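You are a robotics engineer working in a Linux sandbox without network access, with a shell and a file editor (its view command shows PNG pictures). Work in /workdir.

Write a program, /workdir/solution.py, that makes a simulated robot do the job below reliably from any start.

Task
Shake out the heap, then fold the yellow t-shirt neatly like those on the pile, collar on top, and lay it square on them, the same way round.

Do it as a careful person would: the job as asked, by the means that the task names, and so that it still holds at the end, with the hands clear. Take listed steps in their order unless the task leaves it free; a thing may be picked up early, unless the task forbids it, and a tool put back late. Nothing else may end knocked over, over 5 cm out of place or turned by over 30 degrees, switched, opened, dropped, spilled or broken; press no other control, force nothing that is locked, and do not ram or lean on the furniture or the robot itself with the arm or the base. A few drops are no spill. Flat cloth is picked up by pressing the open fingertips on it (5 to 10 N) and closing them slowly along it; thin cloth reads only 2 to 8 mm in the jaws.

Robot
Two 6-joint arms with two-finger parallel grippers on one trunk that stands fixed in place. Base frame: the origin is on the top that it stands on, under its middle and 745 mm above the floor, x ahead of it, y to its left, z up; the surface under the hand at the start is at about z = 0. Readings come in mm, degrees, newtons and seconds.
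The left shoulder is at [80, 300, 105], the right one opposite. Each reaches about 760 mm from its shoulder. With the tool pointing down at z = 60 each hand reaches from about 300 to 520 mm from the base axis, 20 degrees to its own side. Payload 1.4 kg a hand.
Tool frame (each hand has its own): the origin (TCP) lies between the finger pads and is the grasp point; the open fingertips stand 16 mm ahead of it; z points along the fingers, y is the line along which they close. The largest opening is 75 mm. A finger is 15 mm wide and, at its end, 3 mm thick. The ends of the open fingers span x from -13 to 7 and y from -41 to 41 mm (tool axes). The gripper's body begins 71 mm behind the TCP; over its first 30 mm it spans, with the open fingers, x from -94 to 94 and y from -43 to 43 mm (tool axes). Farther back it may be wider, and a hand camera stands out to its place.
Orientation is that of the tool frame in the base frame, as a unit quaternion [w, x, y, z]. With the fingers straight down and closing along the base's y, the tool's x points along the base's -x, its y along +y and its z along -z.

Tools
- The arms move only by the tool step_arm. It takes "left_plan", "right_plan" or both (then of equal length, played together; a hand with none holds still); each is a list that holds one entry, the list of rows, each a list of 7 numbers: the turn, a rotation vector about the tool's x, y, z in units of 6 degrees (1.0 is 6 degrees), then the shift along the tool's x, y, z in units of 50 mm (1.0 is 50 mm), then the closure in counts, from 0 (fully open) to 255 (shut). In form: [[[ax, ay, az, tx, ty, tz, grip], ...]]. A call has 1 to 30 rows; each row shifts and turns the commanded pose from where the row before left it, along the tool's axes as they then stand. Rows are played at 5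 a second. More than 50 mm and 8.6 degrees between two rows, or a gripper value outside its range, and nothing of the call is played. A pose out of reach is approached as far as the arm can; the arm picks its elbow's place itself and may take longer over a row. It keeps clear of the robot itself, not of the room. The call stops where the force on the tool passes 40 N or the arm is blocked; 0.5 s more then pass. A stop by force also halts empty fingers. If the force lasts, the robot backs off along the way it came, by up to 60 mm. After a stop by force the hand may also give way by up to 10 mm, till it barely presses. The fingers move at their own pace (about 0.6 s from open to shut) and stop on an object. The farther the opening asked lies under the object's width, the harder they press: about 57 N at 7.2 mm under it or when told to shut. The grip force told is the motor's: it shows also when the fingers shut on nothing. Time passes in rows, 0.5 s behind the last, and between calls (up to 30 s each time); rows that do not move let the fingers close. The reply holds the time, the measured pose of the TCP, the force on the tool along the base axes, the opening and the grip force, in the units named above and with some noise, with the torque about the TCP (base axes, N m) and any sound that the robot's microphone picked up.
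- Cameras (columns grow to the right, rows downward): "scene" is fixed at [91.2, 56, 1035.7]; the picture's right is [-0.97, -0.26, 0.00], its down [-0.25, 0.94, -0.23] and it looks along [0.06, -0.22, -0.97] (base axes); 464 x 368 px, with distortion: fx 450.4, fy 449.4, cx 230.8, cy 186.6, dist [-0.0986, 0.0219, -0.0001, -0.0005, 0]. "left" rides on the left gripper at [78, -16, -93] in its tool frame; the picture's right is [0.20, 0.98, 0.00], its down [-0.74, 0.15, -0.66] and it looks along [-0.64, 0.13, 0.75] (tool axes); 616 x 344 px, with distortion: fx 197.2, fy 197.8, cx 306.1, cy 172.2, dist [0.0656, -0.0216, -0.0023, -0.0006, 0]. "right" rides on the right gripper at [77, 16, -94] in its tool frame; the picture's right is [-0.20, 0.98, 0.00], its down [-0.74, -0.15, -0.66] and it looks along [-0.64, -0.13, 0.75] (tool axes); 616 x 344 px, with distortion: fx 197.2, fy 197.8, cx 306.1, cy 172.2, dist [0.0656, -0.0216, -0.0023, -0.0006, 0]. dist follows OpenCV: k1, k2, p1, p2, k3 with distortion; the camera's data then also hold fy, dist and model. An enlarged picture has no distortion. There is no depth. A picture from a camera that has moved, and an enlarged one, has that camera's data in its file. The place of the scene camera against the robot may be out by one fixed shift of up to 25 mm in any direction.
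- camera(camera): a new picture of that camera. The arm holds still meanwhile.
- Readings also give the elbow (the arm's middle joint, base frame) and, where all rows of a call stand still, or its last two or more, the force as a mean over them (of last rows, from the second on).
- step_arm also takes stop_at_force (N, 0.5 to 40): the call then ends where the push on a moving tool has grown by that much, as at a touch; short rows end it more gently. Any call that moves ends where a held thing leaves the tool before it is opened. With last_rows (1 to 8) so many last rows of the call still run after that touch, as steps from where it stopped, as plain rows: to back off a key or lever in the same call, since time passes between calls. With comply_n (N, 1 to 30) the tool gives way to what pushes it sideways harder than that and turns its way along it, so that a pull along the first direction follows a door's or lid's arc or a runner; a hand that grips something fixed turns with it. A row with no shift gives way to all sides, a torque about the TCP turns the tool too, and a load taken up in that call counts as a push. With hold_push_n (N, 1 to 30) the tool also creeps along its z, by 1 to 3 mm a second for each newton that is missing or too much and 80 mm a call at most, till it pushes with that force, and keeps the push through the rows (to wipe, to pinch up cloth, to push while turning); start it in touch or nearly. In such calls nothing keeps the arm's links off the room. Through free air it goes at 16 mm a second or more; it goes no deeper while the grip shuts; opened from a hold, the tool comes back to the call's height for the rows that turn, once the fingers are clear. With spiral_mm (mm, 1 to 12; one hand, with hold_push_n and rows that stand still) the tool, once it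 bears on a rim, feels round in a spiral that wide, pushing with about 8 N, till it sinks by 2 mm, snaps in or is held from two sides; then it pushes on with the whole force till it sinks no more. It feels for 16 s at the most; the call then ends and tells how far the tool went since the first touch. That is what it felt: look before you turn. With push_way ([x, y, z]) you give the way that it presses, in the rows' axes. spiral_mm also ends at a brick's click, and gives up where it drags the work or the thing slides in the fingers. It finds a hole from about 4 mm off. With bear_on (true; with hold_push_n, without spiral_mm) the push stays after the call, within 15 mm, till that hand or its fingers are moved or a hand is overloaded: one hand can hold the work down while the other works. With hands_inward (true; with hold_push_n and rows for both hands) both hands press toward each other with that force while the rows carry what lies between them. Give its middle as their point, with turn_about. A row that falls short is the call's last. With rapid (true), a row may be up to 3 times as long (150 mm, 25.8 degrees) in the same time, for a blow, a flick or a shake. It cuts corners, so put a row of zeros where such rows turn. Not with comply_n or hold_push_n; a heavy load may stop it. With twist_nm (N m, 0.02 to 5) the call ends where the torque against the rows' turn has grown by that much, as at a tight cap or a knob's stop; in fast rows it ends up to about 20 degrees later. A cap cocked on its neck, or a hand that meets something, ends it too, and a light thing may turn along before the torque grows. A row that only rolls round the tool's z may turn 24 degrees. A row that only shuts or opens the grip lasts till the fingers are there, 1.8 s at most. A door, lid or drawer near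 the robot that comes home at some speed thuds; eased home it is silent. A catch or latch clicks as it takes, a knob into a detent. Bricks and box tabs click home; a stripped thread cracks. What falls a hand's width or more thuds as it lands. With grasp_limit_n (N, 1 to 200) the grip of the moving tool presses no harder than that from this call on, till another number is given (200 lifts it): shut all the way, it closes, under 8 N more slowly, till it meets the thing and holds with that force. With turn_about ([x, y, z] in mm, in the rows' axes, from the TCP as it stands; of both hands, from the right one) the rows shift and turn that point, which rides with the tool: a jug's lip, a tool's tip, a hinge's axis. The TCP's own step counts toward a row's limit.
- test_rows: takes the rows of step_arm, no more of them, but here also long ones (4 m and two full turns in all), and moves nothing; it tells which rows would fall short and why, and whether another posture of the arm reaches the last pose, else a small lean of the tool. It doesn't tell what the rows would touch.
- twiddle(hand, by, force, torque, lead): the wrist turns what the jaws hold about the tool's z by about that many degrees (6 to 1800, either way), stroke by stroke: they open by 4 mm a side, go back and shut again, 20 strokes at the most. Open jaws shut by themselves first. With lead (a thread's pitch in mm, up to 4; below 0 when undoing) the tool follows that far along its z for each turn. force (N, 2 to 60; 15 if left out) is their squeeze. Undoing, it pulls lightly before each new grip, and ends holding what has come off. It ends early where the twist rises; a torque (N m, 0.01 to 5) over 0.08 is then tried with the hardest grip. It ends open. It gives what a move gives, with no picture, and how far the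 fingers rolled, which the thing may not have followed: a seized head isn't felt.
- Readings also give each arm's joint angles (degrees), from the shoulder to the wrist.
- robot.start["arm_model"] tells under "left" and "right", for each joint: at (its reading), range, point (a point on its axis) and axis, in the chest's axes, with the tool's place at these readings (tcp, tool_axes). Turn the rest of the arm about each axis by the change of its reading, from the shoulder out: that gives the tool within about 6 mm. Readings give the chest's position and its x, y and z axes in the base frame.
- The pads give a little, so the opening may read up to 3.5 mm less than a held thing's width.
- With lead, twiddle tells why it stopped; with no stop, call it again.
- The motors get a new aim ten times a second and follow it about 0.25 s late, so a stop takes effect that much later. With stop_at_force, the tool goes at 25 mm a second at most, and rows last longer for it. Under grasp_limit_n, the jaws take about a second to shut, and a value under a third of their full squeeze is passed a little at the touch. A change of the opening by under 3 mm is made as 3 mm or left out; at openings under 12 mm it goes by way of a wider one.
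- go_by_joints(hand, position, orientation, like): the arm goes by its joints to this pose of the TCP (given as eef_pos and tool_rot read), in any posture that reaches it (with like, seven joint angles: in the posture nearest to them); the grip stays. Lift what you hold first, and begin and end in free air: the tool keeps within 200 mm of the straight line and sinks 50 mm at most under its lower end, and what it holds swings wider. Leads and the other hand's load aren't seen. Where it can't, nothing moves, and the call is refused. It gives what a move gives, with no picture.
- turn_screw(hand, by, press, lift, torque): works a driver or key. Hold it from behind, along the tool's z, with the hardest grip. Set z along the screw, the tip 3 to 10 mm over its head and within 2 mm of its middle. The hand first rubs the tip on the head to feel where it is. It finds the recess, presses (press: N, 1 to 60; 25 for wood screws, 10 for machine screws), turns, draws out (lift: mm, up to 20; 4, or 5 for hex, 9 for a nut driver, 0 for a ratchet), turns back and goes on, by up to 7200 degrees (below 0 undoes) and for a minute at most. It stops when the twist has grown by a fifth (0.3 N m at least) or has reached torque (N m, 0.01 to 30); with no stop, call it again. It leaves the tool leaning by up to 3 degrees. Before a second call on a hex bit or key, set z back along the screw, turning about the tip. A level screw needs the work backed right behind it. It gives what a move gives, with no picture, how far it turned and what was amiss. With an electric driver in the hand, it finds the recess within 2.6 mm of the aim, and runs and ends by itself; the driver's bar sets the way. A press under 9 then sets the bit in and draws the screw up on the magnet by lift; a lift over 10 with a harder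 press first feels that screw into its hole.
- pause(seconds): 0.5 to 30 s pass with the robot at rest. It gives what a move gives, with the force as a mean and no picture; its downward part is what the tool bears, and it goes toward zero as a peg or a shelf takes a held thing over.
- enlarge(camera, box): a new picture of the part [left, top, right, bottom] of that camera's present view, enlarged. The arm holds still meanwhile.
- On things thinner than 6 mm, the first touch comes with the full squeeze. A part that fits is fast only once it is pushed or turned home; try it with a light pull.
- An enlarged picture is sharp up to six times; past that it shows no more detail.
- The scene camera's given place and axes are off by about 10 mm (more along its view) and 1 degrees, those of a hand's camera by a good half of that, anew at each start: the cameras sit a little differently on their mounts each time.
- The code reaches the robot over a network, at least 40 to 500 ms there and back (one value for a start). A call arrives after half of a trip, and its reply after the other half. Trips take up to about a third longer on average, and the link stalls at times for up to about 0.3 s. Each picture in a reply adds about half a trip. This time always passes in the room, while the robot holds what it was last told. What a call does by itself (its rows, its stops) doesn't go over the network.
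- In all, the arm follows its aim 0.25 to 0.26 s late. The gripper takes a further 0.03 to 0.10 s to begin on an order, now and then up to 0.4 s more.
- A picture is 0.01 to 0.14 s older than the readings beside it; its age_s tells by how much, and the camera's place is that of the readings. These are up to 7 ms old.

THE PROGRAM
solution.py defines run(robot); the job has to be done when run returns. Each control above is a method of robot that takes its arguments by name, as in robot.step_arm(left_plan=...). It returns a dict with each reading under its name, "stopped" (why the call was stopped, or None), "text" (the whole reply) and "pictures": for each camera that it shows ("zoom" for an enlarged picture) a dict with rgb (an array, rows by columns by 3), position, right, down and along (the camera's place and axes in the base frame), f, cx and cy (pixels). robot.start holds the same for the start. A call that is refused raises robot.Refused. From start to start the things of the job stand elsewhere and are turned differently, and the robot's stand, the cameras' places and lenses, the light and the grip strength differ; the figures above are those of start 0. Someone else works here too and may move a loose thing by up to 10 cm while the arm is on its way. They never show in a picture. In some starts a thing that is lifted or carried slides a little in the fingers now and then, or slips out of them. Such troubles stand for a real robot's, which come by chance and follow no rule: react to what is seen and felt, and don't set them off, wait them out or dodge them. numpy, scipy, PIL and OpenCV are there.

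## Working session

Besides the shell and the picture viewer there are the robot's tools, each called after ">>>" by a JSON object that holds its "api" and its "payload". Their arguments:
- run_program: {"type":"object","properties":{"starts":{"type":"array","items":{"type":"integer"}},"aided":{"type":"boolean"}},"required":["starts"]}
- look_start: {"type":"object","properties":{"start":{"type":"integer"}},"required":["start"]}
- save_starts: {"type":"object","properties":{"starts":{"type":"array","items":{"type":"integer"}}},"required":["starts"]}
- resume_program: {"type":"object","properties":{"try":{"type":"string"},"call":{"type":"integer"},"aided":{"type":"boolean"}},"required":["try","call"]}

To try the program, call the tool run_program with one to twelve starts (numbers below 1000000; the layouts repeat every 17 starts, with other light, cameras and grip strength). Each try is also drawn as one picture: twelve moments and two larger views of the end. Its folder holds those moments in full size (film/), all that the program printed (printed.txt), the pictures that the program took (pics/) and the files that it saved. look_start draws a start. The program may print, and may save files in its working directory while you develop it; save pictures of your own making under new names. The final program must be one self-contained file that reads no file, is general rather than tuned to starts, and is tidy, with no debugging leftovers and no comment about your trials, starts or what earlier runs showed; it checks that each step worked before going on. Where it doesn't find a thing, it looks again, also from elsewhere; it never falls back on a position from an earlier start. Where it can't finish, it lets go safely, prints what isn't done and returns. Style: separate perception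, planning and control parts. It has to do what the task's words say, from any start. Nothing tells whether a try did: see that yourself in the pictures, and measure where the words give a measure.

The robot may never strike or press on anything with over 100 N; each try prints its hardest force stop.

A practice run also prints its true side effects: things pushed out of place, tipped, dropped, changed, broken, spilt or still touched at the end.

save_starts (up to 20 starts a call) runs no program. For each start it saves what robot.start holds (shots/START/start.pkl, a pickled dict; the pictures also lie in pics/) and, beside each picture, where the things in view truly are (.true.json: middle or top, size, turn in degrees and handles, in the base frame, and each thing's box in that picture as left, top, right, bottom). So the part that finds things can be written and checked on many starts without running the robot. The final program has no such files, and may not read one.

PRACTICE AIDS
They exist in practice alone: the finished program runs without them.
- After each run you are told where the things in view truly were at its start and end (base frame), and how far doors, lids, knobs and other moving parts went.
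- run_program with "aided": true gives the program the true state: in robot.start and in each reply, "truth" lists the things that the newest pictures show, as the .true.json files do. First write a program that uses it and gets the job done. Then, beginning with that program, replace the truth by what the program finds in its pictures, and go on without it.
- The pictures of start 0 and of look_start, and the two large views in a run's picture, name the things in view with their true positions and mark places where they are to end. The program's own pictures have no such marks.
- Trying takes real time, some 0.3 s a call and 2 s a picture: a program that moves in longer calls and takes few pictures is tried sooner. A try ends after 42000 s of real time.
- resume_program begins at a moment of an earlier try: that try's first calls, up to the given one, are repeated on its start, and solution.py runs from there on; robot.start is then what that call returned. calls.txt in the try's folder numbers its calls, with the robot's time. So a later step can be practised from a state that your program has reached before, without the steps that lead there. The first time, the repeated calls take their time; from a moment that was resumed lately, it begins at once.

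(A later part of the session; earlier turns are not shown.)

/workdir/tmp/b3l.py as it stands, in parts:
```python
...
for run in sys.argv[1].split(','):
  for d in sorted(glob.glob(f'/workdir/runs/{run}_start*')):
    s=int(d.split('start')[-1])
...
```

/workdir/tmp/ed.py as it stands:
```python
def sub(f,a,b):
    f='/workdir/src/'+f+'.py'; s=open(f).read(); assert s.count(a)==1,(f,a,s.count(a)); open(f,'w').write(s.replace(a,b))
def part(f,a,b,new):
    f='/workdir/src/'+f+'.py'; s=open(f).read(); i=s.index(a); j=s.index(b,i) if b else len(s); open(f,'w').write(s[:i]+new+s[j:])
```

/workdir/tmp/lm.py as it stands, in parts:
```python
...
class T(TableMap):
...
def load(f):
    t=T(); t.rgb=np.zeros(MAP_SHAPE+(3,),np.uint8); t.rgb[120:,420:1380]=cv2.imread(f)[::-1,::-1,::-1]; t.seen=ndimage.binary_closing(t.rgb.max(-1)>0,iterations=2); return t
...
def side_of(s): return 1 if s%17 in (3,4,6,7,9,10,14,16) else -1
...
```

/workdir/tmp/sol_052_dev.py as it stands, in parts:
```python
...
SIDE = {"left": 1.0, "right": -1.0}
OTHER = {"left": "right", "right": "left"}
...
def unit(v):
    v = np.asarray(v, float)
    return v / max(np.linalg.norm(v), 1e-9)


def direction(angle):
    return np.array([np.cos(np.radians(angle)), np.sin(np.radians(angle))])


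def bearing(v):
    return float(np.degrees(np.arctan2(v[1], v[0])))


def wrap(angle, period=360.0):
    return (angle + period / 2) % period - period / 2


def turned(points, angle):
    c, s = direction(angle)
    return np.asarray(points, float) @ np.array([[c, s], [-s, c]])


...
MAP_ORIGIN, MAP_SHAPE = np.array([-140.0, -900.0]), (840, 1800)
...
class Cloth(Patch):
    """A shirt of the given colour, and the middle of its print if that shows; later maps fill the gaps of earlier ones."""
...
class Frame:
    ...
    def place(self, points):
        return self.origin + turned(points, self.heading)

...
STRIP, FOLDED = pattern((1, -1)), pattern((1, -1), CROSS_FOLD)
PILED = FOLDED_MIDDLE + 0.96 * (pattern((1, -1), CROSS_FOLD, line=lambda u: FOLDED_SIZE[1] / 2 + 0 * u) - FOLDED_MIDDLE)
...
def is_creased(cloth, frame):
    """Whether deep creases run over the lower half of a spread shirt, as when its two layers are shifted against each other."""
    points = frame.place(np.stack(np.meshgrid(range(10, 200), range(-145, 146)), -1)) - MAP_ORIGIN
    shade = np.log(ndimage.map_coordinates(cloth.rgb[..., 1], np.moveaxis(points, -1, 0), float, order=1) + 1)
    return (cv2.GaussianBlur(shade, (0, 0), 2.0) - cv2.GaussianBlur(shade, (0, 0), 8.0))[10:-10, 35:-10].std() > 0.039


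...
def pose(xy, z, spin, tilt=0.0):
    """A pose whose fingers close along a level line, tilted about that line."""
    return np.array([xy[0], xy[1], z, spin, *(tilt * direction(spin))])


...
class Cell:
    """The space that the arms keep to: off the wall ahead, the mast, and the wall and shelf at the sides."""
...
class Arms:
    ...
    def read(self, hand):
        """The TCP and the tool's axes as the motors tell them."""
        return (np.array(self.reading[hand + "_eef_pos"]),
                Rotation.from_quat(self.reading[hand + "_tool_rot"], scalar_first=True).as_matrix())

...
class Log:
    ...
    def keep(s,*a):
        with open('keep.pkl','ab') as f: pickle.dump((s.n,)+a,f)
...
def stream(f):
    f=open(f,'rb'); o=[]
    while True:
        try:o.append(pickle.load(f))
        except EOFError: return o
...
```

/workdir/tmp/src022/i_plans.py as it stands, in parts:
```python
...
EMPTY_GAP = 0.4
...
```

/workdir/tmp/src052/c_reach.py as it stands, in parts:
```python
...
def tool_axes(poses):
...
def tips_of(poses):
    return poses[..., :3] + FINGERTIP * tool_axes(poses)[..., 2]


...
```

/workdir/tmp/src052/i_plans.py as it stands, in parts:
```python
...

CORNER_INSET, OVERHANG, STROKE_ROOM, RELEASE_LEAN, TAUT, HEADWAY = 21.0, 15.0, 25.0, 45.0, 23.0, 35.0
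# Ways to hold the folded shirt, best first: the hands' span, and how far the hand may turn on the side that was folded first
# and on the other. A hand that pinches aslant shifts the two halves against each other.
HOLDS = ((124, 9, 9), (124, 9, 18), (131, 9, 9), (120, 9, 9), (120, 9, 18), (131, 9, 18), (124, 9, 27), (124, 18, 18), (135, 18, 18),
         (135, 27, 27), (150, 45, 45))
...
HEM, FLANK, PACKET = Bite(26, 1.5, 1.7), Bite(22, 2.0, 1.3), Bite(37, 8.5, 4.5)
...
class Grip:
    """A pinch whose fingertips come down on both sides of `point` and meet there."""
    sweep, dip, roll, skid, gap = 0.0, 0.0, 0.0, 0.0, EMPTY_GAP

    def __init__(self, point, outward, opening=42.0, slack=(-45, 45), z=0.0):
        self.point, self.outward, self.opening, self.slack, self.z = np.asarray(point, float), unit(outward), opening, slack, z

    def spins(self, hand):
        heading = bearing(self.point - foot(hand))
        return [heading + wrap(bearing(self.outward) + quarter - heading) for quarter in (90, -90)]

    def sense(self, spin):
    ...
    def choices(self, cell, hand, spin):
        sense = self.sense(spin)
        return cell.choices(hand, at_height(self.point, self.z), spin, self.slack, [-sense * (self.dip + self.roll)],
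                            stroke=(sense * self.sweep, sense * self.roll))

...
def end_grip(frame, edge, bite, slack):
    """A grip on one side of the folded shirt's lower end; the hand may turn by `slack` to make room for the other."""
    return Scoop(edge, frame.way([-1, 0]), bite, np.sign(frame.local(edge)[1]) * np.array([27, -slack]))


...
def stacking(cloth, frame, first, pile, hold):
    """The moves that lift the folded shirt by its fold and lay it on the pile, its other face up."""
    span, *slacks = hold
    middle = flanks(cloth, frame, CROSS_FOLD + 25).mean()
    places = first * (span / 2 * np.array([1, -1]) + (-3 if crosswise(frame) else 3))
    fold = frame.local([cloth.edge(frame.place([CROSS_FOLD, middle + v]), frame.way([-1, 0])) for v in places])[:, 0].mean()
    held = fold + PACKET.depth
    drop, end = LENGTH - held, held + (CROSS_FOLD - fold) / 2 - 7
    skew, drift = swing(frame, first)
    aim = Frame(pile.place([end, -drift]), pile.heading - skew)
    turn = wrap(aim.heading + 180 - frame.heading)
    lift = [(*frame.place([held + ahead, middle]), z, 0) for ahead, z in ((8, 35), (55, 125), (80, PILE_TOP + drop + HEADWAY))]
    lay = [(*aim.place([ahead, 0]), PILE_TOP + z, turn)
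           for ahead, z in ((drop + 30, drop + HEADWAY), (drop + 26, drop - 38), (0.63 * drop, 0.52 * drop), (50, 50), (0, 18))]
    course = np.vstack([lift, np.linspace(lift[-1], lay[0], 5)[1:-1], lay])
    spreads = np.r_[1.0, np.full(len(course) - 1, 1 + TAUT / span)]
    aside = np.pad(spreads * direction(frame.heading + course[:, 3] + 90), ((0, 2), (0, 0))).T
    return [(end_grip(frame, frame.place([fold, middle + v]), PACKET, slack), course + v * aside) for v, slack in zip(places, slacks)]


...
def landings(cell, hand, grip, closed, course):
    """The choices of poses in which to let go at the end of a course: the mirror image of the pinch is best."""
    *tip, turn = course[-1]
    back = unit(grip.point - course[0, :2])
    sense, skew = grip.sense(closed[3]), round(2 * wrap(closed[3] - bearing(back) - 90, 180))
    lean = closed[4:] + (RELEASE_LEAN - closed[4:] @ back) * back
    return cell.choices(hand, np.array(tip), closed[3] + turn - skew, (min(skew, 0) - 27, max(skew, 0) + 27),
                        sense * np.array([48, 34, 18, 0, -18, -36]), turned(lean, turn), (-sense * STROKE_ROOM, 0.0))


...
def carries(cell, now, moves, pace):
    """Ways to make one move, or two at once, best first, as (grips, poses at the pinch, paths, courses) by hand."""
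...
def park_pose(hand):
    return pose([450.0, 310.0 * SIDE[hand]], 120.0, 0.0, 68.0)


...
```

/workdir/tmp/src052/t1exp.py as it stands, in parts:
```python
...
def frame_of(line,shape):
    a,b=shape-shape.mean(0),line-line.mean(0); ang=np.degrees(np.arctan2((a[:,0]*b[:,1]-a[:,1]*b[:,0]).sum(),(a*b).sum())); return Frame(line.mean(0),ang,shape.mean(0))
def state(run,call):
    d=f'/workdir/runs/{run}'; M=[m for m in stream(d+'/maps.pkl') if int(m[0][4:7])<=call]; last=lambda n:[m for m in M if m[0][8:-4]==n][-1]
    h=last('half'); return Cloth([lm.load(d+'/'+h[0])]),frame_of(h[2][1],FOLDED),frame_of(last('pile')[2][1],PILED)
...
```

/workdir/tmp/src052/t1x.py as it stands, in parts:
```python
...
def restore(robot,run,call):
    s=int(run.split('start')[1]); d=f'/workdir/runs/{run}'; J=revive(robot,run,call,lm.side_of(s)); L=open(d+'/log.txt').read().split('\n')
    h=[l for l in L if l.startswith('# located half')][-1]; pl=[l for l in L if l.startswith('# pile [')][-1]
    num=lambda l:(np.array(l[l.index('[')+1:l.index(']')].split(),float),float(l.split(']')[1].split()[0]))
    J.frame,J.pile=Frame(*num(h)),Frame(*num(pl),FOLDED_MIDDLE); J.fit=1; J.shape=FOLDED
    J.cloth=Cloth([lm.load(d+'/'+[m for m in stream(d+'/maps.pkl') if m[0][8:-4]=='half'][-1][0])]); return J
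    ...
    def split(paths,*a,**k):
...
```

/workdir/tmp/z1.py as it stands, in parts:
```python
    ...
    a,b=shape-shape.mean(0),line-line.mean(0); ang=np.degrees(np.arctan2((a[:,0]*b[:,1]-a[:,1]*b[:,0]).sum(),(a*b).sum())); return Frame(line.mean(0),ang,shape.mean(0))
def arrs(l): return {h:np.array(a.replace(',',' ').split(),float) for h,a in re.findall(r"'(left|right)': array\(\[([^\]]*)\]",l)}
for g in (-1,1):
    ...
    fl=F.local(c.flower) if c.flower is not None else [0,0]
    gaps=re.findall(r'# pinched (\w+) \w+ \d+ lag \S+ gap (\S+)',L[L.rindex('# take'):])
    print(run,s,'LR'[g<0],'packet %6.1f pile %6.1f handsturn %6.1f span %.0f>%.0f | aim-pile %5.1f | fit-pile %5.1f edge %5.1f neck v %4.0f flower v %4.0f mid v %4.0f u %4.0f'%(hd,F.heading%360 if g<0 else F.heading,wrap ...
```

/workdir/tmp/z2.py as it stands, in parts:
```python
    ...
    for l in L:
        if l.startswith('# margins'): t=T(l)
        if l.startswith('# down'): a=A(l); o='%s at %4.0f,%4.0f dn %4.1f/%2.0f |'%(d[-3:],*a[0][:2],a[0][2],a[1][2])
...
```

```bash
cd /workdir/tmp; cat > b4.py <<'EOF'
# b4.py RUNS side: tops sorted by the hands' twist between pinch and release
from lm import *
import re
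from t1exp import frame_of
from c_reach import *
def arrs(l): return {h:np.array(a.replace(',',' ').split(),float) for h,a in re.findall(r"'(left|right)': array\(\[([^\]]*)\]",l)}
g=int(sys.argv[2]); R=[]
for run in sys.argv[1].split(','):
  for d in sorted(glob.glob(f'/workdir/runs/{run}_start*')):
    s=int(d.split('start')[-1])
    if side_of(s)!=g: continue
    M=stream(d+'/maps.pkl'); Tp=[m for m in M if m[0][8:-4] in('top','before')]
    if not Tp: continue
    f,_,lines,truth=Tp[0]; F=frame_of(lines[1],PILED)
    L=open(d+'/log.txt').read(); L=L[:L.index('# margins')]
    tk=L[L.rindex('# take'):]; tk=tk[:tk.index('# mid')].replace('\n',' '); a,b=tk.split('} {')[:2]; A,B=arrs(a),arrs(b)
    va,vb=(tips_of(X['left'])-tips_of(X['right']) for X in (A,B)); turn=wrap(bearing(vb[:2])-bearing(va[:2]))
    tw={}
    for h in SIDE:
        ta,tb=(direction(X[h][3])@X[h][4:] for X in (A,B))
        # the cloth's hanging direction and cross direction as the hand carries them
        Ra,Rb=tool_axes(A[h]),tool_axes(B[h]); c=Rb@Ra.T@np.r_[unit(va[:2]),0]; want=np.r_[unit(vb[:2]),0]
        tw[h]=(round(tb-ta),round(wrap(B[h][3]-A[h][3]-turn)),round(np.degrees(np.arcsin(c[2]))),round(wrap(bearing(c[:2])-bearing(want[:2]))))
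    P=re.findall(r'# pile \[([^\]]*)\] (\S+)',L); G=re.findall(r'# goal \[([^\]]*)\] (\S+)',L)
    gaps=re.findall(r'# pinched (\w+) \w+ \d+ lag \S+ gap (\S+)',L[L.rindex('# take'):])
    t=load(d+'/'+f); sc=1.0; U,W=np.meshgrid(np.arange(470,170,-1/sc),np.arange(135,-135,-1/sc),indexing='ij'); Q=(F.place(np.stack([U,W],-1))-MAP_ORIGIN).astype(np.float32)
    im=cv2.remap(t.rgb[...,::-1].copy(),Q[...,1],Q[...,0],cv2.INTER_CUBIC); cv2.rectangle(im,(40,33),(229,262),(0,0,255),1)
    cv2.putText(im,f"{s} L{tw['left'][2:]} R{tw['right'][2:]}",(3,13),0,.5,(0,0,0),1)
    key=tw['right'][2] if g>0 else tw['left'][3]
    R.append((key,im,f"{run} {s} from {P[-2][0]} {P[-2][1]} goal {G[-1][0]} {float(G[-1][1]):.0f} got {P[-1][0]} {P[-1][1]} {tw} {[(h[0],x) for h,x in gaps]}"))
R.sort(key=lambda r:r[0])
for r in R: print(r[2])
ims=[r[1] for r in R]; n=8
while len(ims)%n: ims.append(ims[0]*0)
cv2.imwrite('a.png',np.vstack([np.hstack(ims[i:i+n]) for i in range(0,len(ims),n)]))
EOF
python b4.py 044,045,046,052 1; cp a.png a1.png; python b4.py 044,045,046,052 -1
```

```text
046 252 from  65.5 578.  0.3 goal 414.7 119.4 12 got 412.8 121.7 12.7 {'left': (8, -9, -7, 3), 'right': (40, 63, -59, 34)} [('l', '6.6'), ('r', '7.3')]
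045 242 from 103.  574.7 -1.9 goal 414.3 128.6 14 got 410.1 137.8 11.2 {'left': (8, -9, -7, 3), 'right': (36, 63, -57, 39)} [('l', '3.8'), ('r', '6.6'), ('l', '4.5')]
052 261 from 169.8 572.3 32.9 goal 414.5 113.1 16 got 401.8 111.6 19.6 {'left': (0, 0, -7, 16), 'right': (32, 54, -47, 36)} [('l', '7.7'), ('r', '4.2'), ('r', '6.9')]
044 224 from  95.8 539.8 -2.8 goal 414.2 126.9 14 got 406.2 130.5 11.9 {'left': (-12, -18, 6, 8), 'right': (-12, 36, -4, 29)} [('l', '6.6'), ('r', '7.3')]
045 241 from  98.4 539.6 -2.3 goal 414.3 124.2 14 got 416.1 116.7 12.8 {'left': (-4, -18, 1, 3), 'right': (-12, 36, -4, 29)} [('l', '6.4'), ('r', '5.6')]
046 254 from 152.6 573.8 -5.4 goal 414.7 124.6 12 got 402.4 132.7 10.2 {'left': (-8, -18, 3, 6), 'right': (-16, 36, -2, 32)} [('l', '6.0'), ('r', '6.5')]
052 269 from  72.  580.2 0.8 goal 414.6 127.  14 got 403.6 132.8 14.0 {'left': (-8, -18, 3, 6), 'right': (-16, 36, -2, 32)} [('l', '7.0'), ('r', '5.9')]
052 264 from  56.2 589.  -15.6 goal 414.8 114.6 8 got 416.2 117.6 7.7 {'left': (-8, -18, 3, 6), 'right': (-8, 18, 2, 13)} [('l', '6.9'), ('r', '6.9')]
044 225 from  95.2 579.3 -3.7 goal 414.2 130.2 14 got 409.1 149.3 14.7 {'left': (-4, -9, 3, 10), 'right': (-12, 18, 3, 18)} [('l', '7.2'), ('r', '6.8')]
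045 237 from 154.7 576.3 -4.9 goal 414.2 130.8 14 got 403.2 134.6 12.3 {'left': (-12, -18, 6, 9), 'right': (-12, 18, 3, 18)} [('l', '5.7'), ('r', '6.7')]
044 231 from  73.8 607.4 -0.0 goal 414.2 118.5 15 got 404.3 116.4 13.2 {'left': (-8, -18, 3, 6), 'right': (-12, 18, 4, 16)} [('l', '5.6'), ('r', '7.7')]
046 248 from  71.  606.4 0.8 goal 414.6 132.2 13 got 407.  131.1 12.3 {'left': (-12, -18, 6, 9), 'right': (-12, 18, 4, 16)} [('l', '5.9'), ('r', '6.7')]
046 258 from  97.2 541.5 -3.0 goal 414.7 123.7 12 got 403.  127.6 11.3 {'left': (-12, -18, 6, 9), 'right': (-12, 18, 4, 16)} [('l', '5.2'), ('r', '7.4')]
052 265 from  69.4 607.4 -0.0 goal 414.6 123.3 14 got 400.9 130.5 13.3 {'left': (-12, -18, 6, 9), 'right': (-12, 18, 4, 16)} [('l', '6.5'), ('r', '6.8')]
045 235 from  71.5 578.1 1.5 goal 414.1 137.7 15 got 414.6 136.3 13.8 {'left': (-12, -18, 6, 9), 'right': (-16, 18, 6, 19)} [('l', '4.1'), ('r', '7.8'), ('l', '5.1')]
045 244 from 163. 566. 32.1 goal 414.3 127.6 14 got 405.8 123.8 18.4 {'left': (-8, -18, 2, 8), 'right': (-16, 18, 6, 19)} [('l', '4.2'), ('r', '6.9'), ('l', '4.2')]
046 247 from  55.3 591.2 -15.6 goal 414.8 118.5 8 got 413.4 131.1 7.3 {'left': (-4, -18, 4, -2), 'right': (-32, 45, 9, 36)} [('l', '6.9'), ('r', '6.9')]
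044 230 from  58.5 590.4 -16.2 goal 414.8 120.3 8 got 421.5 123.2 8.2 {'left': (-4, -18, 2, 1), 'right': (-36, 36, 17, 38)} [('l', '6.0'), ('r', '6.6')]
044 228 from 150.1 678.7 22.6 goal 414.2 120.7 14 got 404.5 117.  15.5 {'left': (-4, -18, 2, 1), 'right': (-40, 36, 20, 40)} [('l', '7.8'), ('r', '6.8')]
044 227 from 164.3 565.3 31.0 goal 414.2 130.6 14 got 408.9 130.  19.4 {'left': (-8, -18, 2, 8), 'right': (-40, 18, 28, 29)} [('l', '6.1'), ('r', '6.8')]
045 245 from 151.6 674.4 21.7 goal 414.2 129.  15 got 410.5 121.8 16.4 {'left': (-4, -18, 0, 5), 'right': (-40, 18, 28, 30)} [('l', '6.6'), ('r', '6.8')]
052 259 from  94.5 577.5 -4.3 goal 414.5 130.8 15 got 417.6 141.9 15.1 {'left': (-12, -18, 6, 9), 'right': (-40, 18, 28, 30)} [('l', '7.0'), ('r', '7.0')]
052 262 from 151.2 676.8 22.1 goal 414.5 131.  15 got 407.4 123.4 16.3 {'left': (-8, -18, 2, 8), 'right': (-40, 18, 28, 30)} [('l', '6.6'), ('r', '6.6')]
044 223 from  350.2 -247.5 175.4 goal  365.  -273.2 181 got  355.3 -269.  176.5 {'left': (-8, -18, -13, -15), 'right': (12, -18, 12, -16)} [('r', '7.8'), ('l', '3.4'), ('l', '5.0')]
052 257 from  318.  -538.6 156.8 goal  385.1 -244.8 174 got  375.8 -249.8 171.0 {'left': (12, -9, -16, -7), 'right': (24, -27, 22, -26)} [('r', '7.6'), ('l', '6.9')]
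045 240 from  352.8 -276.7 175.2 goal  395.  -249.2 179 got  377.7 -250.9 175.1 {'left': (12, -9, -16, -6), 'right': (16, -27, 14, -25)} [('r', '7.0'), ('l', '3.1'), ('l', '4.0')]
044 221 from  345.4 -631.1 -165.4 goal  365.  -235.3 -177 got  373.  -234.6 -174.3 {'left': (12, 0, -12, -1), 'right': (12, -36, 10, -34)} [('r', '7.3'), ('l', '6.2')]
044 222 from  386.8 -597.1 -161.3 goal  365.  -242.6 -177 got  380.9 -245.8 -171.0 {'left': (8, 0, -8, 0), 'right': (20, -36, 18, -35)} [('r', '7.0'), ('l', '5.1')]
046 251 from  424.8 -584.2 154.0 goal  385.  -230.7 178 got  397.  -229.5 171.3 {'left': (8, 0, -13, 4), 'right': (16, -27, 14, -25)} [('r', '6.6'), ('l', '8.2')]
045 236 from  405.7 -456.6 -164.1 goal  365.  -264.1 -182 got  379.9 -258.8 -172.5 {'left': (12, 9, -12, 8), 'right': (-4, -18, -3, -19)} [('r', '7.5'), ('l', '2.6'), ('l', '4.8')]
045 239 from  390.4 -596.2 -160.9 goal  365.  -249.3 -182 got  383.7 -257.1 -172.2 {'left': (12, 9, -12, 8), 'right': (0, 0, 0, 0)} [('r', '7.5'), ('l', '6.0')]
046 243 from  303.1 -488.4 178.4 goal  385.  -241.6 179 got  376.1 -231.2 179.8 {'left': (12, 9, -12, 8), 'right': (20, -27, 18, -26)} [('r', '6.6'), ('l', '8.7')]
046 246 from  378.6 -578.8 -155.1 goal  385.  -230.1 -179 got  403.2 -239.9 -171.7 {'left': (12, 9, -12, 8), 'right': (-4, -18, -3, -19)} [('r', '6.0'), ('l', '7.0')]
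046 249 from  340.2 -554.1 178.7 goal  385.  -237.3 179 got  370.5 -236.8 -179.2 {'left': (12, 9, -12, 8), 'right': (8, -36, 6, -34)} [('r', '6.4'), ('l', '6.8')]
046 253 from  407.  -451.8 -164.1 goal  385.  -231.7 -181 got  384.2 -234.5 -176.0 {'left': (12, 9, -12, 8), 'right': (20, -36, 18, -35)} [('r', '4.5'), ('l', '7.0')]
052 260 from  304. -489. 178.8 goal  385.1 -237.6 174 got  376.3 -229.4 175.8 {'left': (12, 9, -12, 8), 'right': (20, -27, 18, -26)} [('r', '7.3'), ('l', '6.9')]
045 234 from  426.1 -582.6 153.1 goal  395.  -238.6 177 got  406.3 -236.1 170.4 {'left': (8, 9, -13, 13), 'right': (16, -27, 14, -25)} [('r', '6.9'), ('l', '7.6')]
044 226 from  354.4 -279.6 -177.9 goal  395.  -244.5 183 got  384.4 -240.4 -177.2 {'left': (12, 18, -12, 17), 'right': (24, -27, 22, -26)} [('r', '7.1'), ('l', '7.1')]
044 232 from  355.  -279.5 -179.1 goal  395.  -250.5 182 got  380.8 -248.6 -178.7 {'left': (12, 18, -12, 17), 'right': (20, -27, 18, -26)} [('r', '7.1'), ('l', '5.2')]
045 233 from  353.2 -277.7 178.4 goal  395.  -249.6 179 got  385.3 -245.  179.2 {'left': (12, 18, -12, 17), 'right': (20, -27, 18, -26)} [('r', '7.3'), ('l', '4.2'), ('l', '4.5')]
046 250 from  324.4 -563.7 173.8 goal  385.  -247.1 178 got  366.2 -247.7 178.2 {'left': (12, 18, -12, 17), 'right': (16, -27, 14, -25)} [('r', '8.7'), ('l', '8.4')]
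046 255 from  344.8 -632.6 -165.8 goal  385.  -247.8 -180 got  400.8 -244.  -176.6 {'left': (12, 18, -12, 17), 'right': (0, -18, 1, -18)} [('r', '6.7'), ('l', '6.7')]
052 256 from  385.  -597.5 -161.0 goal  385.1 -247.3 -185 got  404.9 -256.4 -176.2 {'left': (12, 18, -12, 17), 'right': (0, -18, 1, -18)} [('r', '6.7'), ('l', '6.4')]
052 266 from  337.1 -556.8 179.0 goal  385.1 -258.5 175 got  374.8 -254.6 177.1 {'left': (12, 18, -12, 17), 'right': (12, -36, 10, -34)} [('r', '7.2'), ('l', '5.3')]
045 238 from  348.4 -629.  -165.2 goal  365.  -230.6 -178 got  369.2 -233.1 -174.7 {'left': (8, 27, -6, 22), 'right': (12, -36, 10, -34)} [('r', '6.4'), ('l', '5.8')]
052 263 from  382.9 -579.4 -154.8 goal  385.  -223.8 -179 got  404.2 -226.1 -170.0 {'left': (8, 45, -10, 28), 'right': (-4, -18, -3, -19)} [('r', '6.9'), ('l', '4.3'), ('l', '5.7')]
044 229 from  377.6 -577.4 -155.3 goal  365.  -245.1 -177 got  379.7 -251.  -168.5 {'left': (12, 45, -14, 30), 'right': (-4, -18, -3, -19)} [('r', '8.0'), ('l', '6.4')]
```

View /workdir/tmp/a1.png

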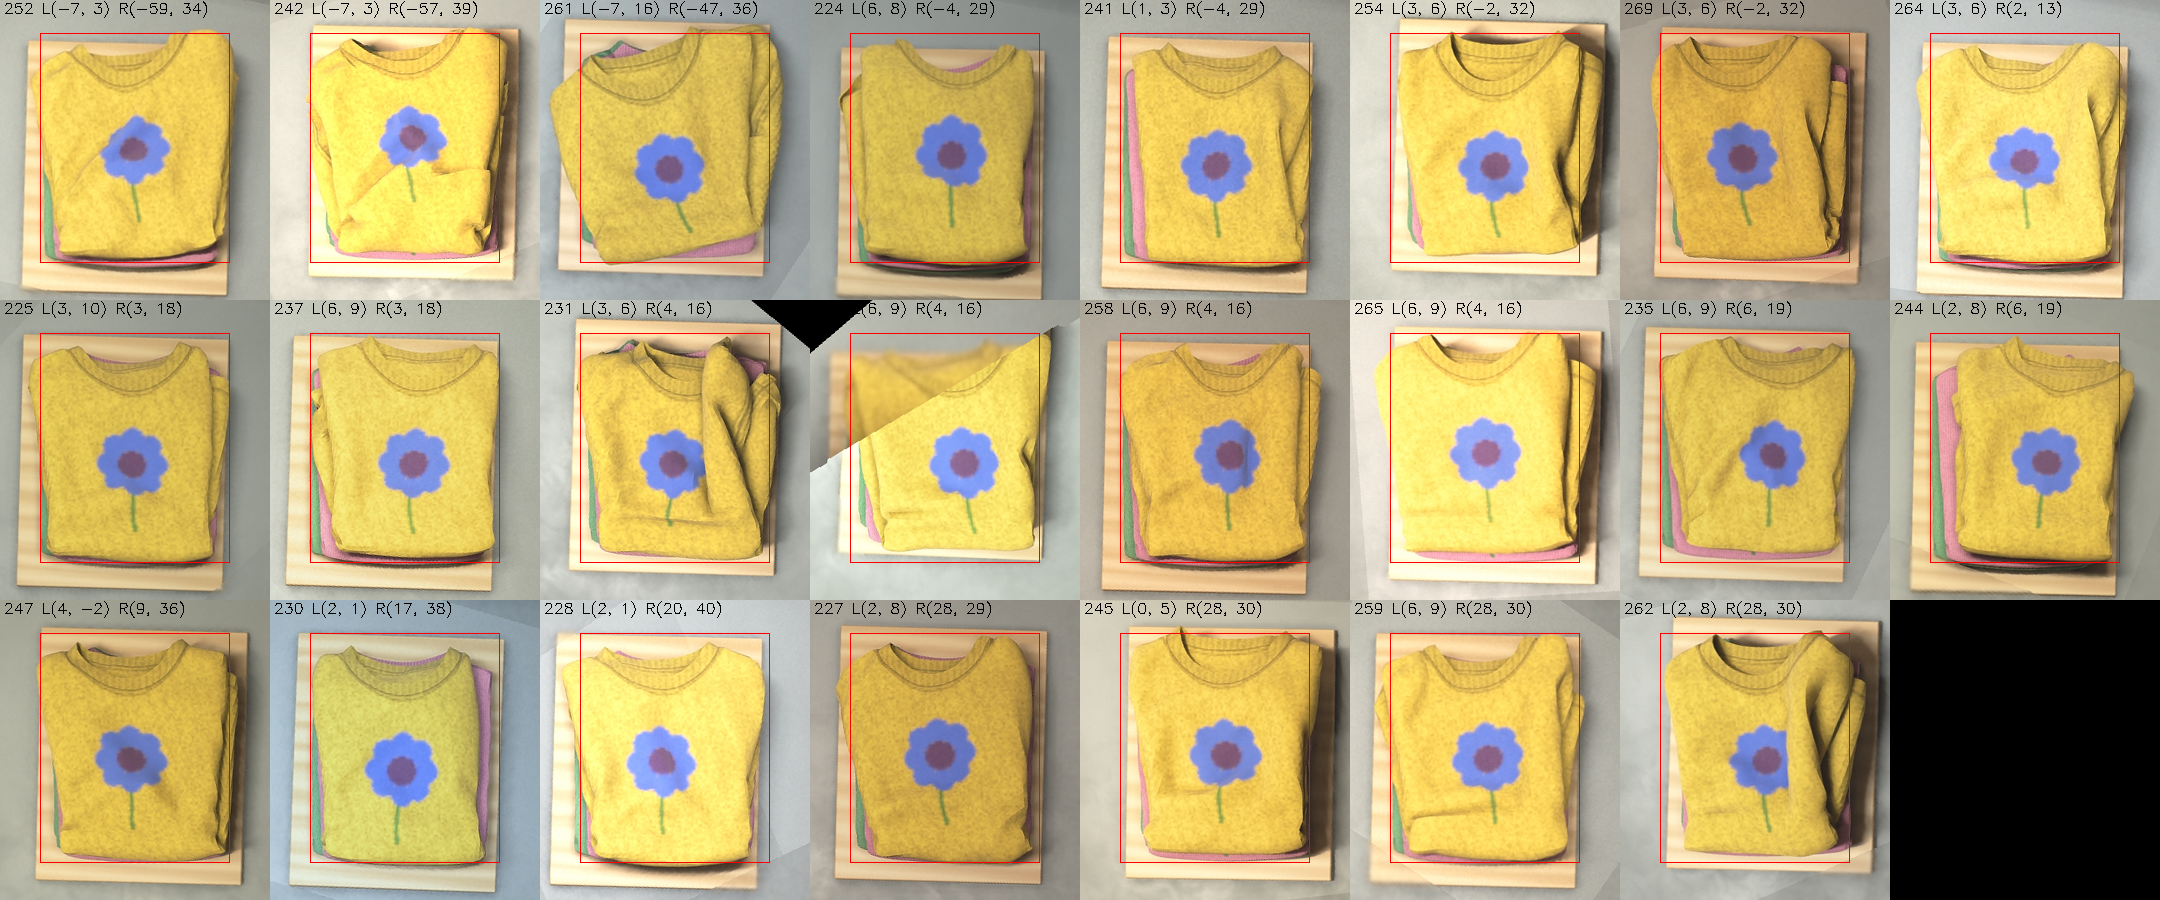

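View /workdir/tmp/a.png

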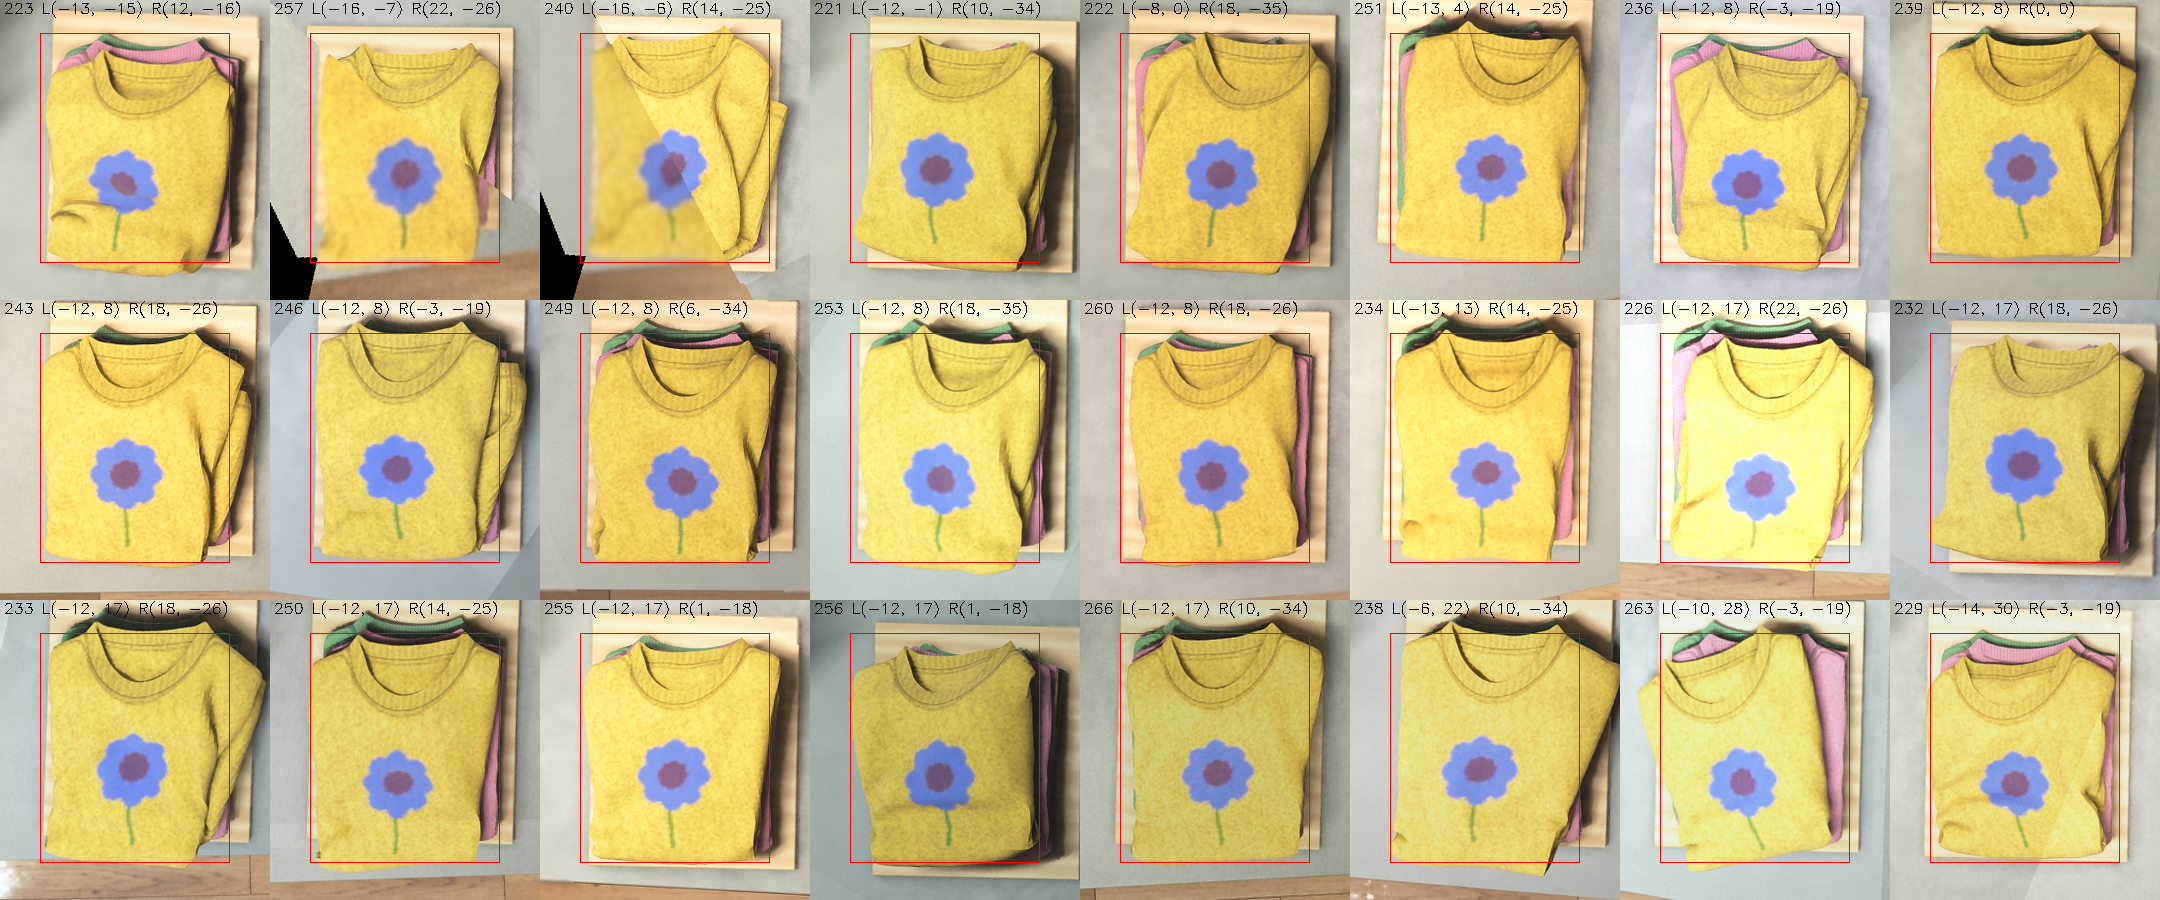

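```bash
cd /workdir/tmp; for r in 044 045 046 052; do for d in ../runs/${r}_start*; do n=$(grep -c "located rehang" $d/log.txt); grep -q sidehang $d/log.txt && printf "%s:%s " ${d##*start} $n; done; done; echo
cat > e61.py <<'EOF'
from ed import *
sub('g_shirt','.std() > 0.039','.std() > 0.047')
sub('i_plans','''    sweep, dip, roll, skid, gap = 0.0, 0.0, 0.0, 0.0, EMPTY_GAP
''','''    sweep, dip, roll, skid, gap, twist = 0.0, 0.0, 0.0, 0.0, EMPTY_GAP, 180.0
''')
sub('i_plans','''    return cell.choices(hand, np.array(tip), closed[3] + turn - skew, (min(skew, 0) - 27, max(skew, 0) + 27),
                        sense * np.array([48, 34, 18, 0, -18, -36]), turned(lean, turn), (-sense * STROKE_ROOM, 0.0))
''','''    slack = np.clip((min(skew, 0) - 27, max(skew, 0) + 27), skew - grip.twist, skew + grip.twist)
    return cell.choices(hand, np.array(tip), closed[3] + turn - skew, slack, sense * np.array([48, 34, 18, 0, -18, -36]),
                        turned(lean, turn), (-sense * STROKE_ROOM, 0.0))
''')
sub('i_plans','''    return [(end_grip(frame, frame.place([fold, middle + v]), PACKET, slack), course + v * aside) for v, slack in zip(places, slacks)]
''','''    grips = [end_grip(frame, frame.place([fold, middle + v]), PACKET, slack) for v, slack in zip(places, slacks)]
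    for grip in grips:
        grip.twist = max(PACKET_TWIST, 2 * max(slacks))
    return [(grip, course + v * aside) for grip, v in zip(grips, places)]
''')
sub('i_plans','''CORNER_INSET, OVERHANG, STROKE_ROOM, RELEASE_LEAN, TAUT, HEADWAY = 21.0, 15.0, 25.0, 45.0, 23.0, 35.0
''','''CORNER_INSET, OVERHANG, STROKE_ROOM, RELEASE_LEAN, TAUT, HEADWAY, PACKET_TWIST = 21.0, 15.0, 25.0, 45.0, 23.0, 35.0, 36.0
''')
EOF
python e61.py; cat > b5.py <<'EOF'
# b5.py RUNS side twist: replan T1 for recorded states
from lm import *
import i_plans
from i_plans import *
from t1exp import frame_of
g=int(sys.argv[2]); only=sys.argv[4].split(',') if len(sys.argv)>4 else None
for run in sys.argv[1].split(','):
  for d in sorted(glob.glob(f'/workdir/runs/{run}_start*')):
    s=int(d.split('start')[-1])
    if side_of(s)!=g or only and str(s) not in only: continue
    M=stream(d+'/maps.pkl'); last=lambda n:[m for m in M if m[0][8:-4]==n][-1]
    try: h=last('half')
    except IndexError: continue
    cloth,frame,pile=Cloth([load(d+'/'+h[0])]),frame_of(h[2][1],FOLDED),frame_of(last('pile')[2][1],PILED)
    cell=Cell(); cell.open_side=g; cell.pile=pile; cell.offsets=[k for k in stream(d+'/keep.pkl') if k[1]=='state'][-1][2]
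    hh='left' if g>0 else 'right'; now={hh:pose([300,480*g],170,40*g,20),OTHER[hh]:park_pose(OTHER[hh])}
    for tw in eval(sys.argv[3]):
        i_plans.PACKET_TWIST=tw; o='NONE'
        for hold in HOLDS:
            moves=stacking(cloth,frame,-1.0,pile,hold); w=next(carries(cell,now,moves,45.),None)
            if w:
                A,B=w[1],{h:p[-1] for h,p in w[2].items()}; turn=moves[0][1][-1,3]
                o=f'{hold} cost {cell.last_cost:.1f} '+' '.join(f"{h[0]}: tilt {direction(B[h][3])@B[h][4:]-direction(A[h][3])@A[h][4:]:.0f} twist {wrap(B[h][3]-A[h][3]-turn):.0f} cant {direction(B[h][3]+90)@B[h][4:]:.0f}" for h in SIDE); break
        print(s,round(frame.heading),round(pile.heading%360),tw,o,flush=True)
EOF
(python b5.py 044,045,046,052 1 '(99,36)' 252,242,261,247,262,254,228 > o1.txt & python b5.py 044,045,046,052 -1 '(99,36,27)' 263,229,238,256,266,249,246 > o2.txt; wait); cat o1.txt o2.txt
```

```text
224:0 225:0 227:1 228:0 230:1 231:0 235:2 237:0 241:0 242:3 244:0 245:1 247:1 248:2 252:0 254:1 258:2 259:0 261:3 262:3 264:0 265:1 269:0 
228 -91 15 99 (124, 9, 9) cost 10.3 l: tilt -8 twist -18 cant 48 r: tilt -40 twist 18 cant 48
228 -91 15 36 (124, 9, 9) cost 10.3 l: tilt -8 twist -18 cant 48 r: tilt -40 twist 18 cant 48
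242 -94 11 99 (124, 9, 9) cost 13.7 l: tilt -16 twist -18 cant 48 r: tilt -36 twist 18 cant 48
242 -94 11 36 (124, 9, 9) cost 13.7 l: tilt -16 twist -18 cant 48 r: tilt -36 twist 18 cant 48
247 -93 7 99 (124, 9, 27) cost 12.2 l: tilt -4 twist -18 cant 48 r: tilt -28 twist 45 cant 48
247 -93 7 36 (124, 9, 27) cost 12.2 l: tilt -4 twist -18 cant 48 r: tilt -28 twist 45 cant 48
252 -90 13 99 (124, 9, 27) cost 10.4 l: tilt 8 twist -9 cant 34 r: tilt 40 twist 63 cant 48
252 -90 13 36 (124, 9, 27) cost 10.7 l: tilt -4 twist -18 cant 48 r: tilt -16 twist 54 cant 48
254 -92 10 99 (124, 9, 18) cost 9.1 l: tilt -12 twist -18 cant 48 r: tilt -16 twist 36 cant 48
254 -92 10 36 (124, 9, 18) cost 9.1 l: tilt -12 twist -18 cant 48 r: tilt -16 twist 36 cant 48
261 -81 20 99 (131, 9, 18) cost 9.9 l: tilt -0 twist 0 cant 34 r: tilt 32 twist 54 cant 48
261 -81 20 36 (131, 9, 18) cost 10.2 l: tilt -0 twist 0 cant 48 r: tilt -24 twist 27 cant 48
262 -86 16 99 (124, 9, 9) cost 10.3 l: tilt -8 twist -18 cant 48 r: tilt -40 twist 18 cant 48
262 -86 16 36 (124, 9, 9) cost 10.3 l: tilt -8 twist -18 cant 48 r: tilt -40 twist 18 cant 48
229 0 191 99 (124, 9, 9) cost 9.4 l: tilt 12 twist 36 cant -48 r: tilt -4 twist -18 cant -18
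229 0 191 36 (124, 9, 9) cost 9.4 l: tilt 12 twist 36 cant -48 r: tilt -4 twist -18 cant -18
229 0 191 27 (124, 9, 9) cost 9.9 l: tilt 12 twist 18 cant 0 r: tilt -4 twist -18 cant -18
238 4 185 99 (124, 9, 9) cost 16.4 l: tilt 4 twist -27 cant -36 r: tilt -0 twist -18 cant -18
238 4 185 36 (124, 9, 9) cost 16.4 l: tilt 4 twist -27 cant -36 r: tilt -0 twist -18 cant -18
238 4 185 27 (124, 9, 9) cost 16.4 l: tilt 4 twist -27 cant -36 r: tilt -0 twist -18 cant -18
246 -1 188 99 (124, 9, 9) cost 10.3 l: tilt 12 twist 45 cant -48 r: tilt -4 twist -18 cant -18
246 -1 188 36 (124, 9, 9) cost 10.6 l: tilt 12 twist 0 cant 18 r: tilt -4 twist -18 cant -18
246 -1 188 27 (124, 9, 9) cost 10.6 l: tilt 12 twist 0 cant 18 r: tilt -4 twist -18 cant -18
249 0 181 99 (124, 9, 9) cost 10.3 l: tilt 12 twist 45 cant -34 r: tilt 12 twist -36 cant -0
249 0 181 36 (124, 9, 9) cost 10.3 l: tilt 12 twist 0 cant 18 r: tilt 12 twist -36 cant -0
249 0 181 27 (124, 9, 9) cost 10.6 l: tilt 12 twist 0 cant 18 r: tilt -4 twist -18 cant -18
256 -2 184 99 (124, 9, 9) cost 11.8 l: tilt 12 twist 18 cant 18 r: tilt -0 twist -18 cant -18
256 -2 184 36 (124, 9, 9) cost 11.8 l: tilt 12 twist 18 cant 18 r: tilt -0 twist -18 cant -18
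256 -2 184 27 (124, 9, 9) cost 11.8 l: tilt 12 twist 18 cant 18 r: tilt -0 twist -18 cant -18
263 2 190 99 (124, 9, 9) cost 10.1 l: tilt 8 twist 45 cant -48 r: tilt -4 twist -18 cant -18
263 2 190 36 (124, 9, 9) cost 10.2 l: tilt 12 twist 36 cant -18 r: tilt -4 twist -18 cant -18
263 2 190 27 (124, 9, 9) cost 10.5 l: tilt 12 twist 27 cant 0 r: tilt -4 twist -18 cant -18
266 0 177 99 (124, 9, 9) cost 10.8 l: tilt 12 twist 18 cant 18 r: tilt 12 twist -36 cant 0
266 0 177 36 (124, 9, 9) cost 10.8 l: tilt 12 twist 18 cant 18 r: tilt 12 twist -36 cant 0
266 0 177 27 (124, 9, 9) cost 11.2 l: tilt 12 twist 18 cant 18 r: tilt -0 twist -18 cant -18
```

```bash
cd /workdir/tmp; python - <<'EOF'
from ed import *
sub('i_plans','max(PACKET_TWIST, 2 * max(slacks))','max(PACKET_TWIST, max(slacks) + 9)')
EOF
sed 's/for tw in eval(sys.argv\[3\]):/for tw,x,hd in eval(sys.argv[3]):\n        pile=cell.pile=Frame([x,pile.place(FOLDED_MIDDLE)[1]],hd,FOLDED_MIDDLE)/; s/round(pile.heading%360),tw/round(pile.heading%360),x,tw/' b5.py > b6.py
(python b5.py 044,045,046,052 1 '(36,)' > o1.txt & python b6.py 046,052 -1 '[(36,x,h) for x in (380,395,410) for h in (182,186,190)]' 263,246,256 > o2.txt; wait); cat o1.txt o2.txt
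```

```text
224 -91 12 36 (124, 9, 9) cost 10.9 l: tilt -12 twist -18 cant 48 r: tilt -12 twist 18 cant 48
225 -90 15 36 (124, 9, 18) cost 8.5 l: tilt -12 twist -18 cant 48 r: tilt -44 twist 27 cant 48
227 -92 19 36 (124, 9, 18) cost 9.0 l: tilt -4 twist -18 cant 48 r: tilt -12 twist 36 cant 48
228 -91 15 36 (124, 9, 9) cost 10.3 l: tilt -8 twist -18 cant 48 r: tilt -40 twist 18 cant 48
230 -94 8 36 (124, 9, 18) cost 9.8 l: tilt -4 twist -18 cant 48 r: tilt -12 twist 36 cant 48
231 -90 13 36 (124, 9, 9) cost 9.8 l: tilt -8 twist -18 cant 48 r: tilt -12 twist 18 cant 48
235 -87 14 36 (124, 9, 18) cost 10.4 l: tilt -12 twist -18 cant 48 r: tilt -16 twist 36 cant 48
237 -91 12 36 (124, 9, 18) cost 9.1 l: tilt -8 twist -18 cant 48 r: tilt -16 twist 36 cant 48
241 -92 13 36 (124, 9, 9) cost 10.8 l: tilt -12 twist -18 cant 48 r: tilt -12 twist 18 cant 48
242 -94 11 36 (124, 9, 9) cost 13.7 l: tilt -16 twist -18 cant 48 r: tilt -36 twist 18 cant 48
244 -94 18 36 (124, 9, 18) cost 9.8 l: tilt -4 twist -18 cant 48 r: tilt -16 twist 36 cant 48
245 -88 16 36 (124, 9, 9) cost 10.4 l: tilt -8 twist -18 cant 48 r: tilt -40 twist 18 cant 48
247 -93 7 36 (124, 9, 27) cost 13.5 l: tilt 0 twist -18 cant 48 r: tilt -4 twist 36 cant 48
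248 -87 12 36 (124, 9, 9) cost 11.8 l: tilt -12 twist -18 cant 48 r: tilt -12 twist 18 cant 48
252 -90 13 36 (124, 9, 27) cost 11.0 l: tilt -0 twist -18 cant 48 r: tilt -16 twist 36 cant 48
254 -92 10 36 (124, 9, 18) cost 9.1 l: tilt -12 twist -18 cant 48 r: tilt -16 twist 36 cant 48
258 -92 11 36 (124, 9, 9) cost 10.8 l: tilt -12 twist -18 cant 48 r: tilt -12 twist 18 cant 48
259 -87 15 36 (124, 9, 9) cost 9.8 l: tilt -12 twist -18 cant 48 r: tilt -40 twist 18 cant 48
261 -81 20 36 (131, 9, 18) cost 10.2 l: tilt -0 twist 0 cant 48 r: tilt -24 twist 27 cant 48
262 -86 16 36 (124, 9, 9) cost 10.3 l: tilt -8 twist -18 cant 48 r: tilt -40 twist 18 cant 48
264 -93 8 36 (124, 9, 9) cost 12.5 l: tilt -8 twist -18 cant 48 r: tilt -8 twist 18 cant 48
265 -90 13 36 (124, 9, 9) cost 10.3 l: tilt -12 twist -18 cant 48 r: tilt -12 twist 18 cant 48
269 -91 14 36 (124, 9, 18) cost 10.6 l: tilt -8 twist -18 cant 48 r: tilt -16 twist 36 cant 48
246 -1 182 380 36 (124, 9, 9) cost 10.6 l: tilt 12 twist 0 cant 18 r: tilt -4 twist -18 cant -18
246 -1 186 380 36 (124, 9, 9) cost 10.2 l: tilt 12 twist 36 cant -18 r: tilt -4 twist -18 cant -18
246 -1 190 380 36 (124, 9, 9) cost 9.3 l: tilt 12 twist 36 cant -48 r: tilt -4 twist -18 cant -18
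246 -1 182 395 36 (124, 9, 9) cost 10.7 l: tilt 12 twist 9 cant 18 r: tilt -4 twist -18 cant -18
246 -1 186 395 36 (124, 9, 9) cost 10.6 l: tilt 12 twist 0 cant 18 r: tilt -4 twist -18 cant -18
246 -1 190 395 36 (124, 9, 9) cost 10.1 l: tilt 12 twist 36 cant -34 r: tilt -4 twist -18 cant -18
246 -1 182 410 36 (124, 9, 9) cost 11.2 l: tilt 12 twist 18 cant 18 r: tilt -0 twist -18 cant -18
246 -1 186 410 36 (124, 9, 9) cost 10.8 l: tilt 12 twist 9 cant 18 r: tilt -4 twist -18 cant -18
246 -1 190 410 36 (124, 9, 9) cost 10.6 l: tilt 12 twist 0 cant 18 r: tilt -4 twist -18 cant -18
256 -2 182 380 36 (124, 9, 9) cost 10.8 l: tilt 12 twist 9 cant 18 r: tilt -4 twist -18 cant -18
256 -2 186 380 36 (124, 9, 9) cost 10.6 l: tilt 12 twist 0 cant 18 r: tilt -4 twist -18 cant -18
256 -2 190 380 36 (124, 9, 9) cost 9.6 l: tilt 12 twist 36 cant -34 r: tilt -4 twist -18 cant -18
256 -2 182 395 36 (124, 9, 9) cost 11.5 l: tilt 12 twist 18 cant 18 r: tilt -0 twist -18 cant -18
256 -2 186 395 36 (124, 9, 9) cost 10.8 l: tilt 12 twist 9 cant 18 r: tilt -4 twist -18 cant -18
256 -2 190 395 36 (124, 9, 9) cost 10.7 l: tilt 12 twist 0 cant 18 r: tilt -4 twist -18 cant -18
256 -2 182 410 36 (124, 9, 9) cost 12.1 l: tilt 12 twist -9 cant 36 r: tilt -4 twist -18 cant -18
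256 -2 186 410 36 (124, 9, 9) cost 11.6 l: tilt 12 twist 18 cant 18 r: tilt -0 twist -18 cant -18
256 -2 190 410 36 (124, 9, 9) cost 10.8 l: tilt 12 twist 9 cant 18 r: tilt -4 twist -18 cant -18
263 2 182 380 36 (124, 9, 9) cost 10.5 l: tilt 12 twist 27 cant 0 r: tilt 20 twist -36 cant 0
263 2 186 380 36 (124, 9, 9) cost 10.1 l: tilt 12 twist 18 cant 0 r: tilt -4 twist -18 cant -18
263 2 190 380 36 (124, 9, 9) cost 9.3 l: tilt 12 twist 36 cant -48 r: tilt -4 twist -18 cant -18
263 2 182 395 36 (124, 9, 9) cost 10.7 l: tilt 12 twist 9 cant 18 r: tilt -4 twist -18 cant -18
263 2 186 395 36 (124, 9, 9) cost 10.4 l: tilt 12 twist 27 cant -0 r: tilt -4 twist -18 cant -18
263 2 190 395 36 (124, 9, 9) cost 9.6 l: tilt 12 twist 36 cant -34 r: tilt -4 twist -18 cant -18
263 2 182 410 36 (124, 9, 9) cost 11.0 l: tilt 12 twist 9 cant 18 r: tilt -4 twist -18 cant -18
263 2 186 410 36 (124, 9, 9) cost 10.8 l: tilt 12 twist 9 cant 18 r: tilt -4 twist -18 cant -18
263 2 190 410 36 (124, 9, 9) cost 10.3 l: tilt 12 twist 36 cant -18 r: tilt -4 twist -18 cant -18
```

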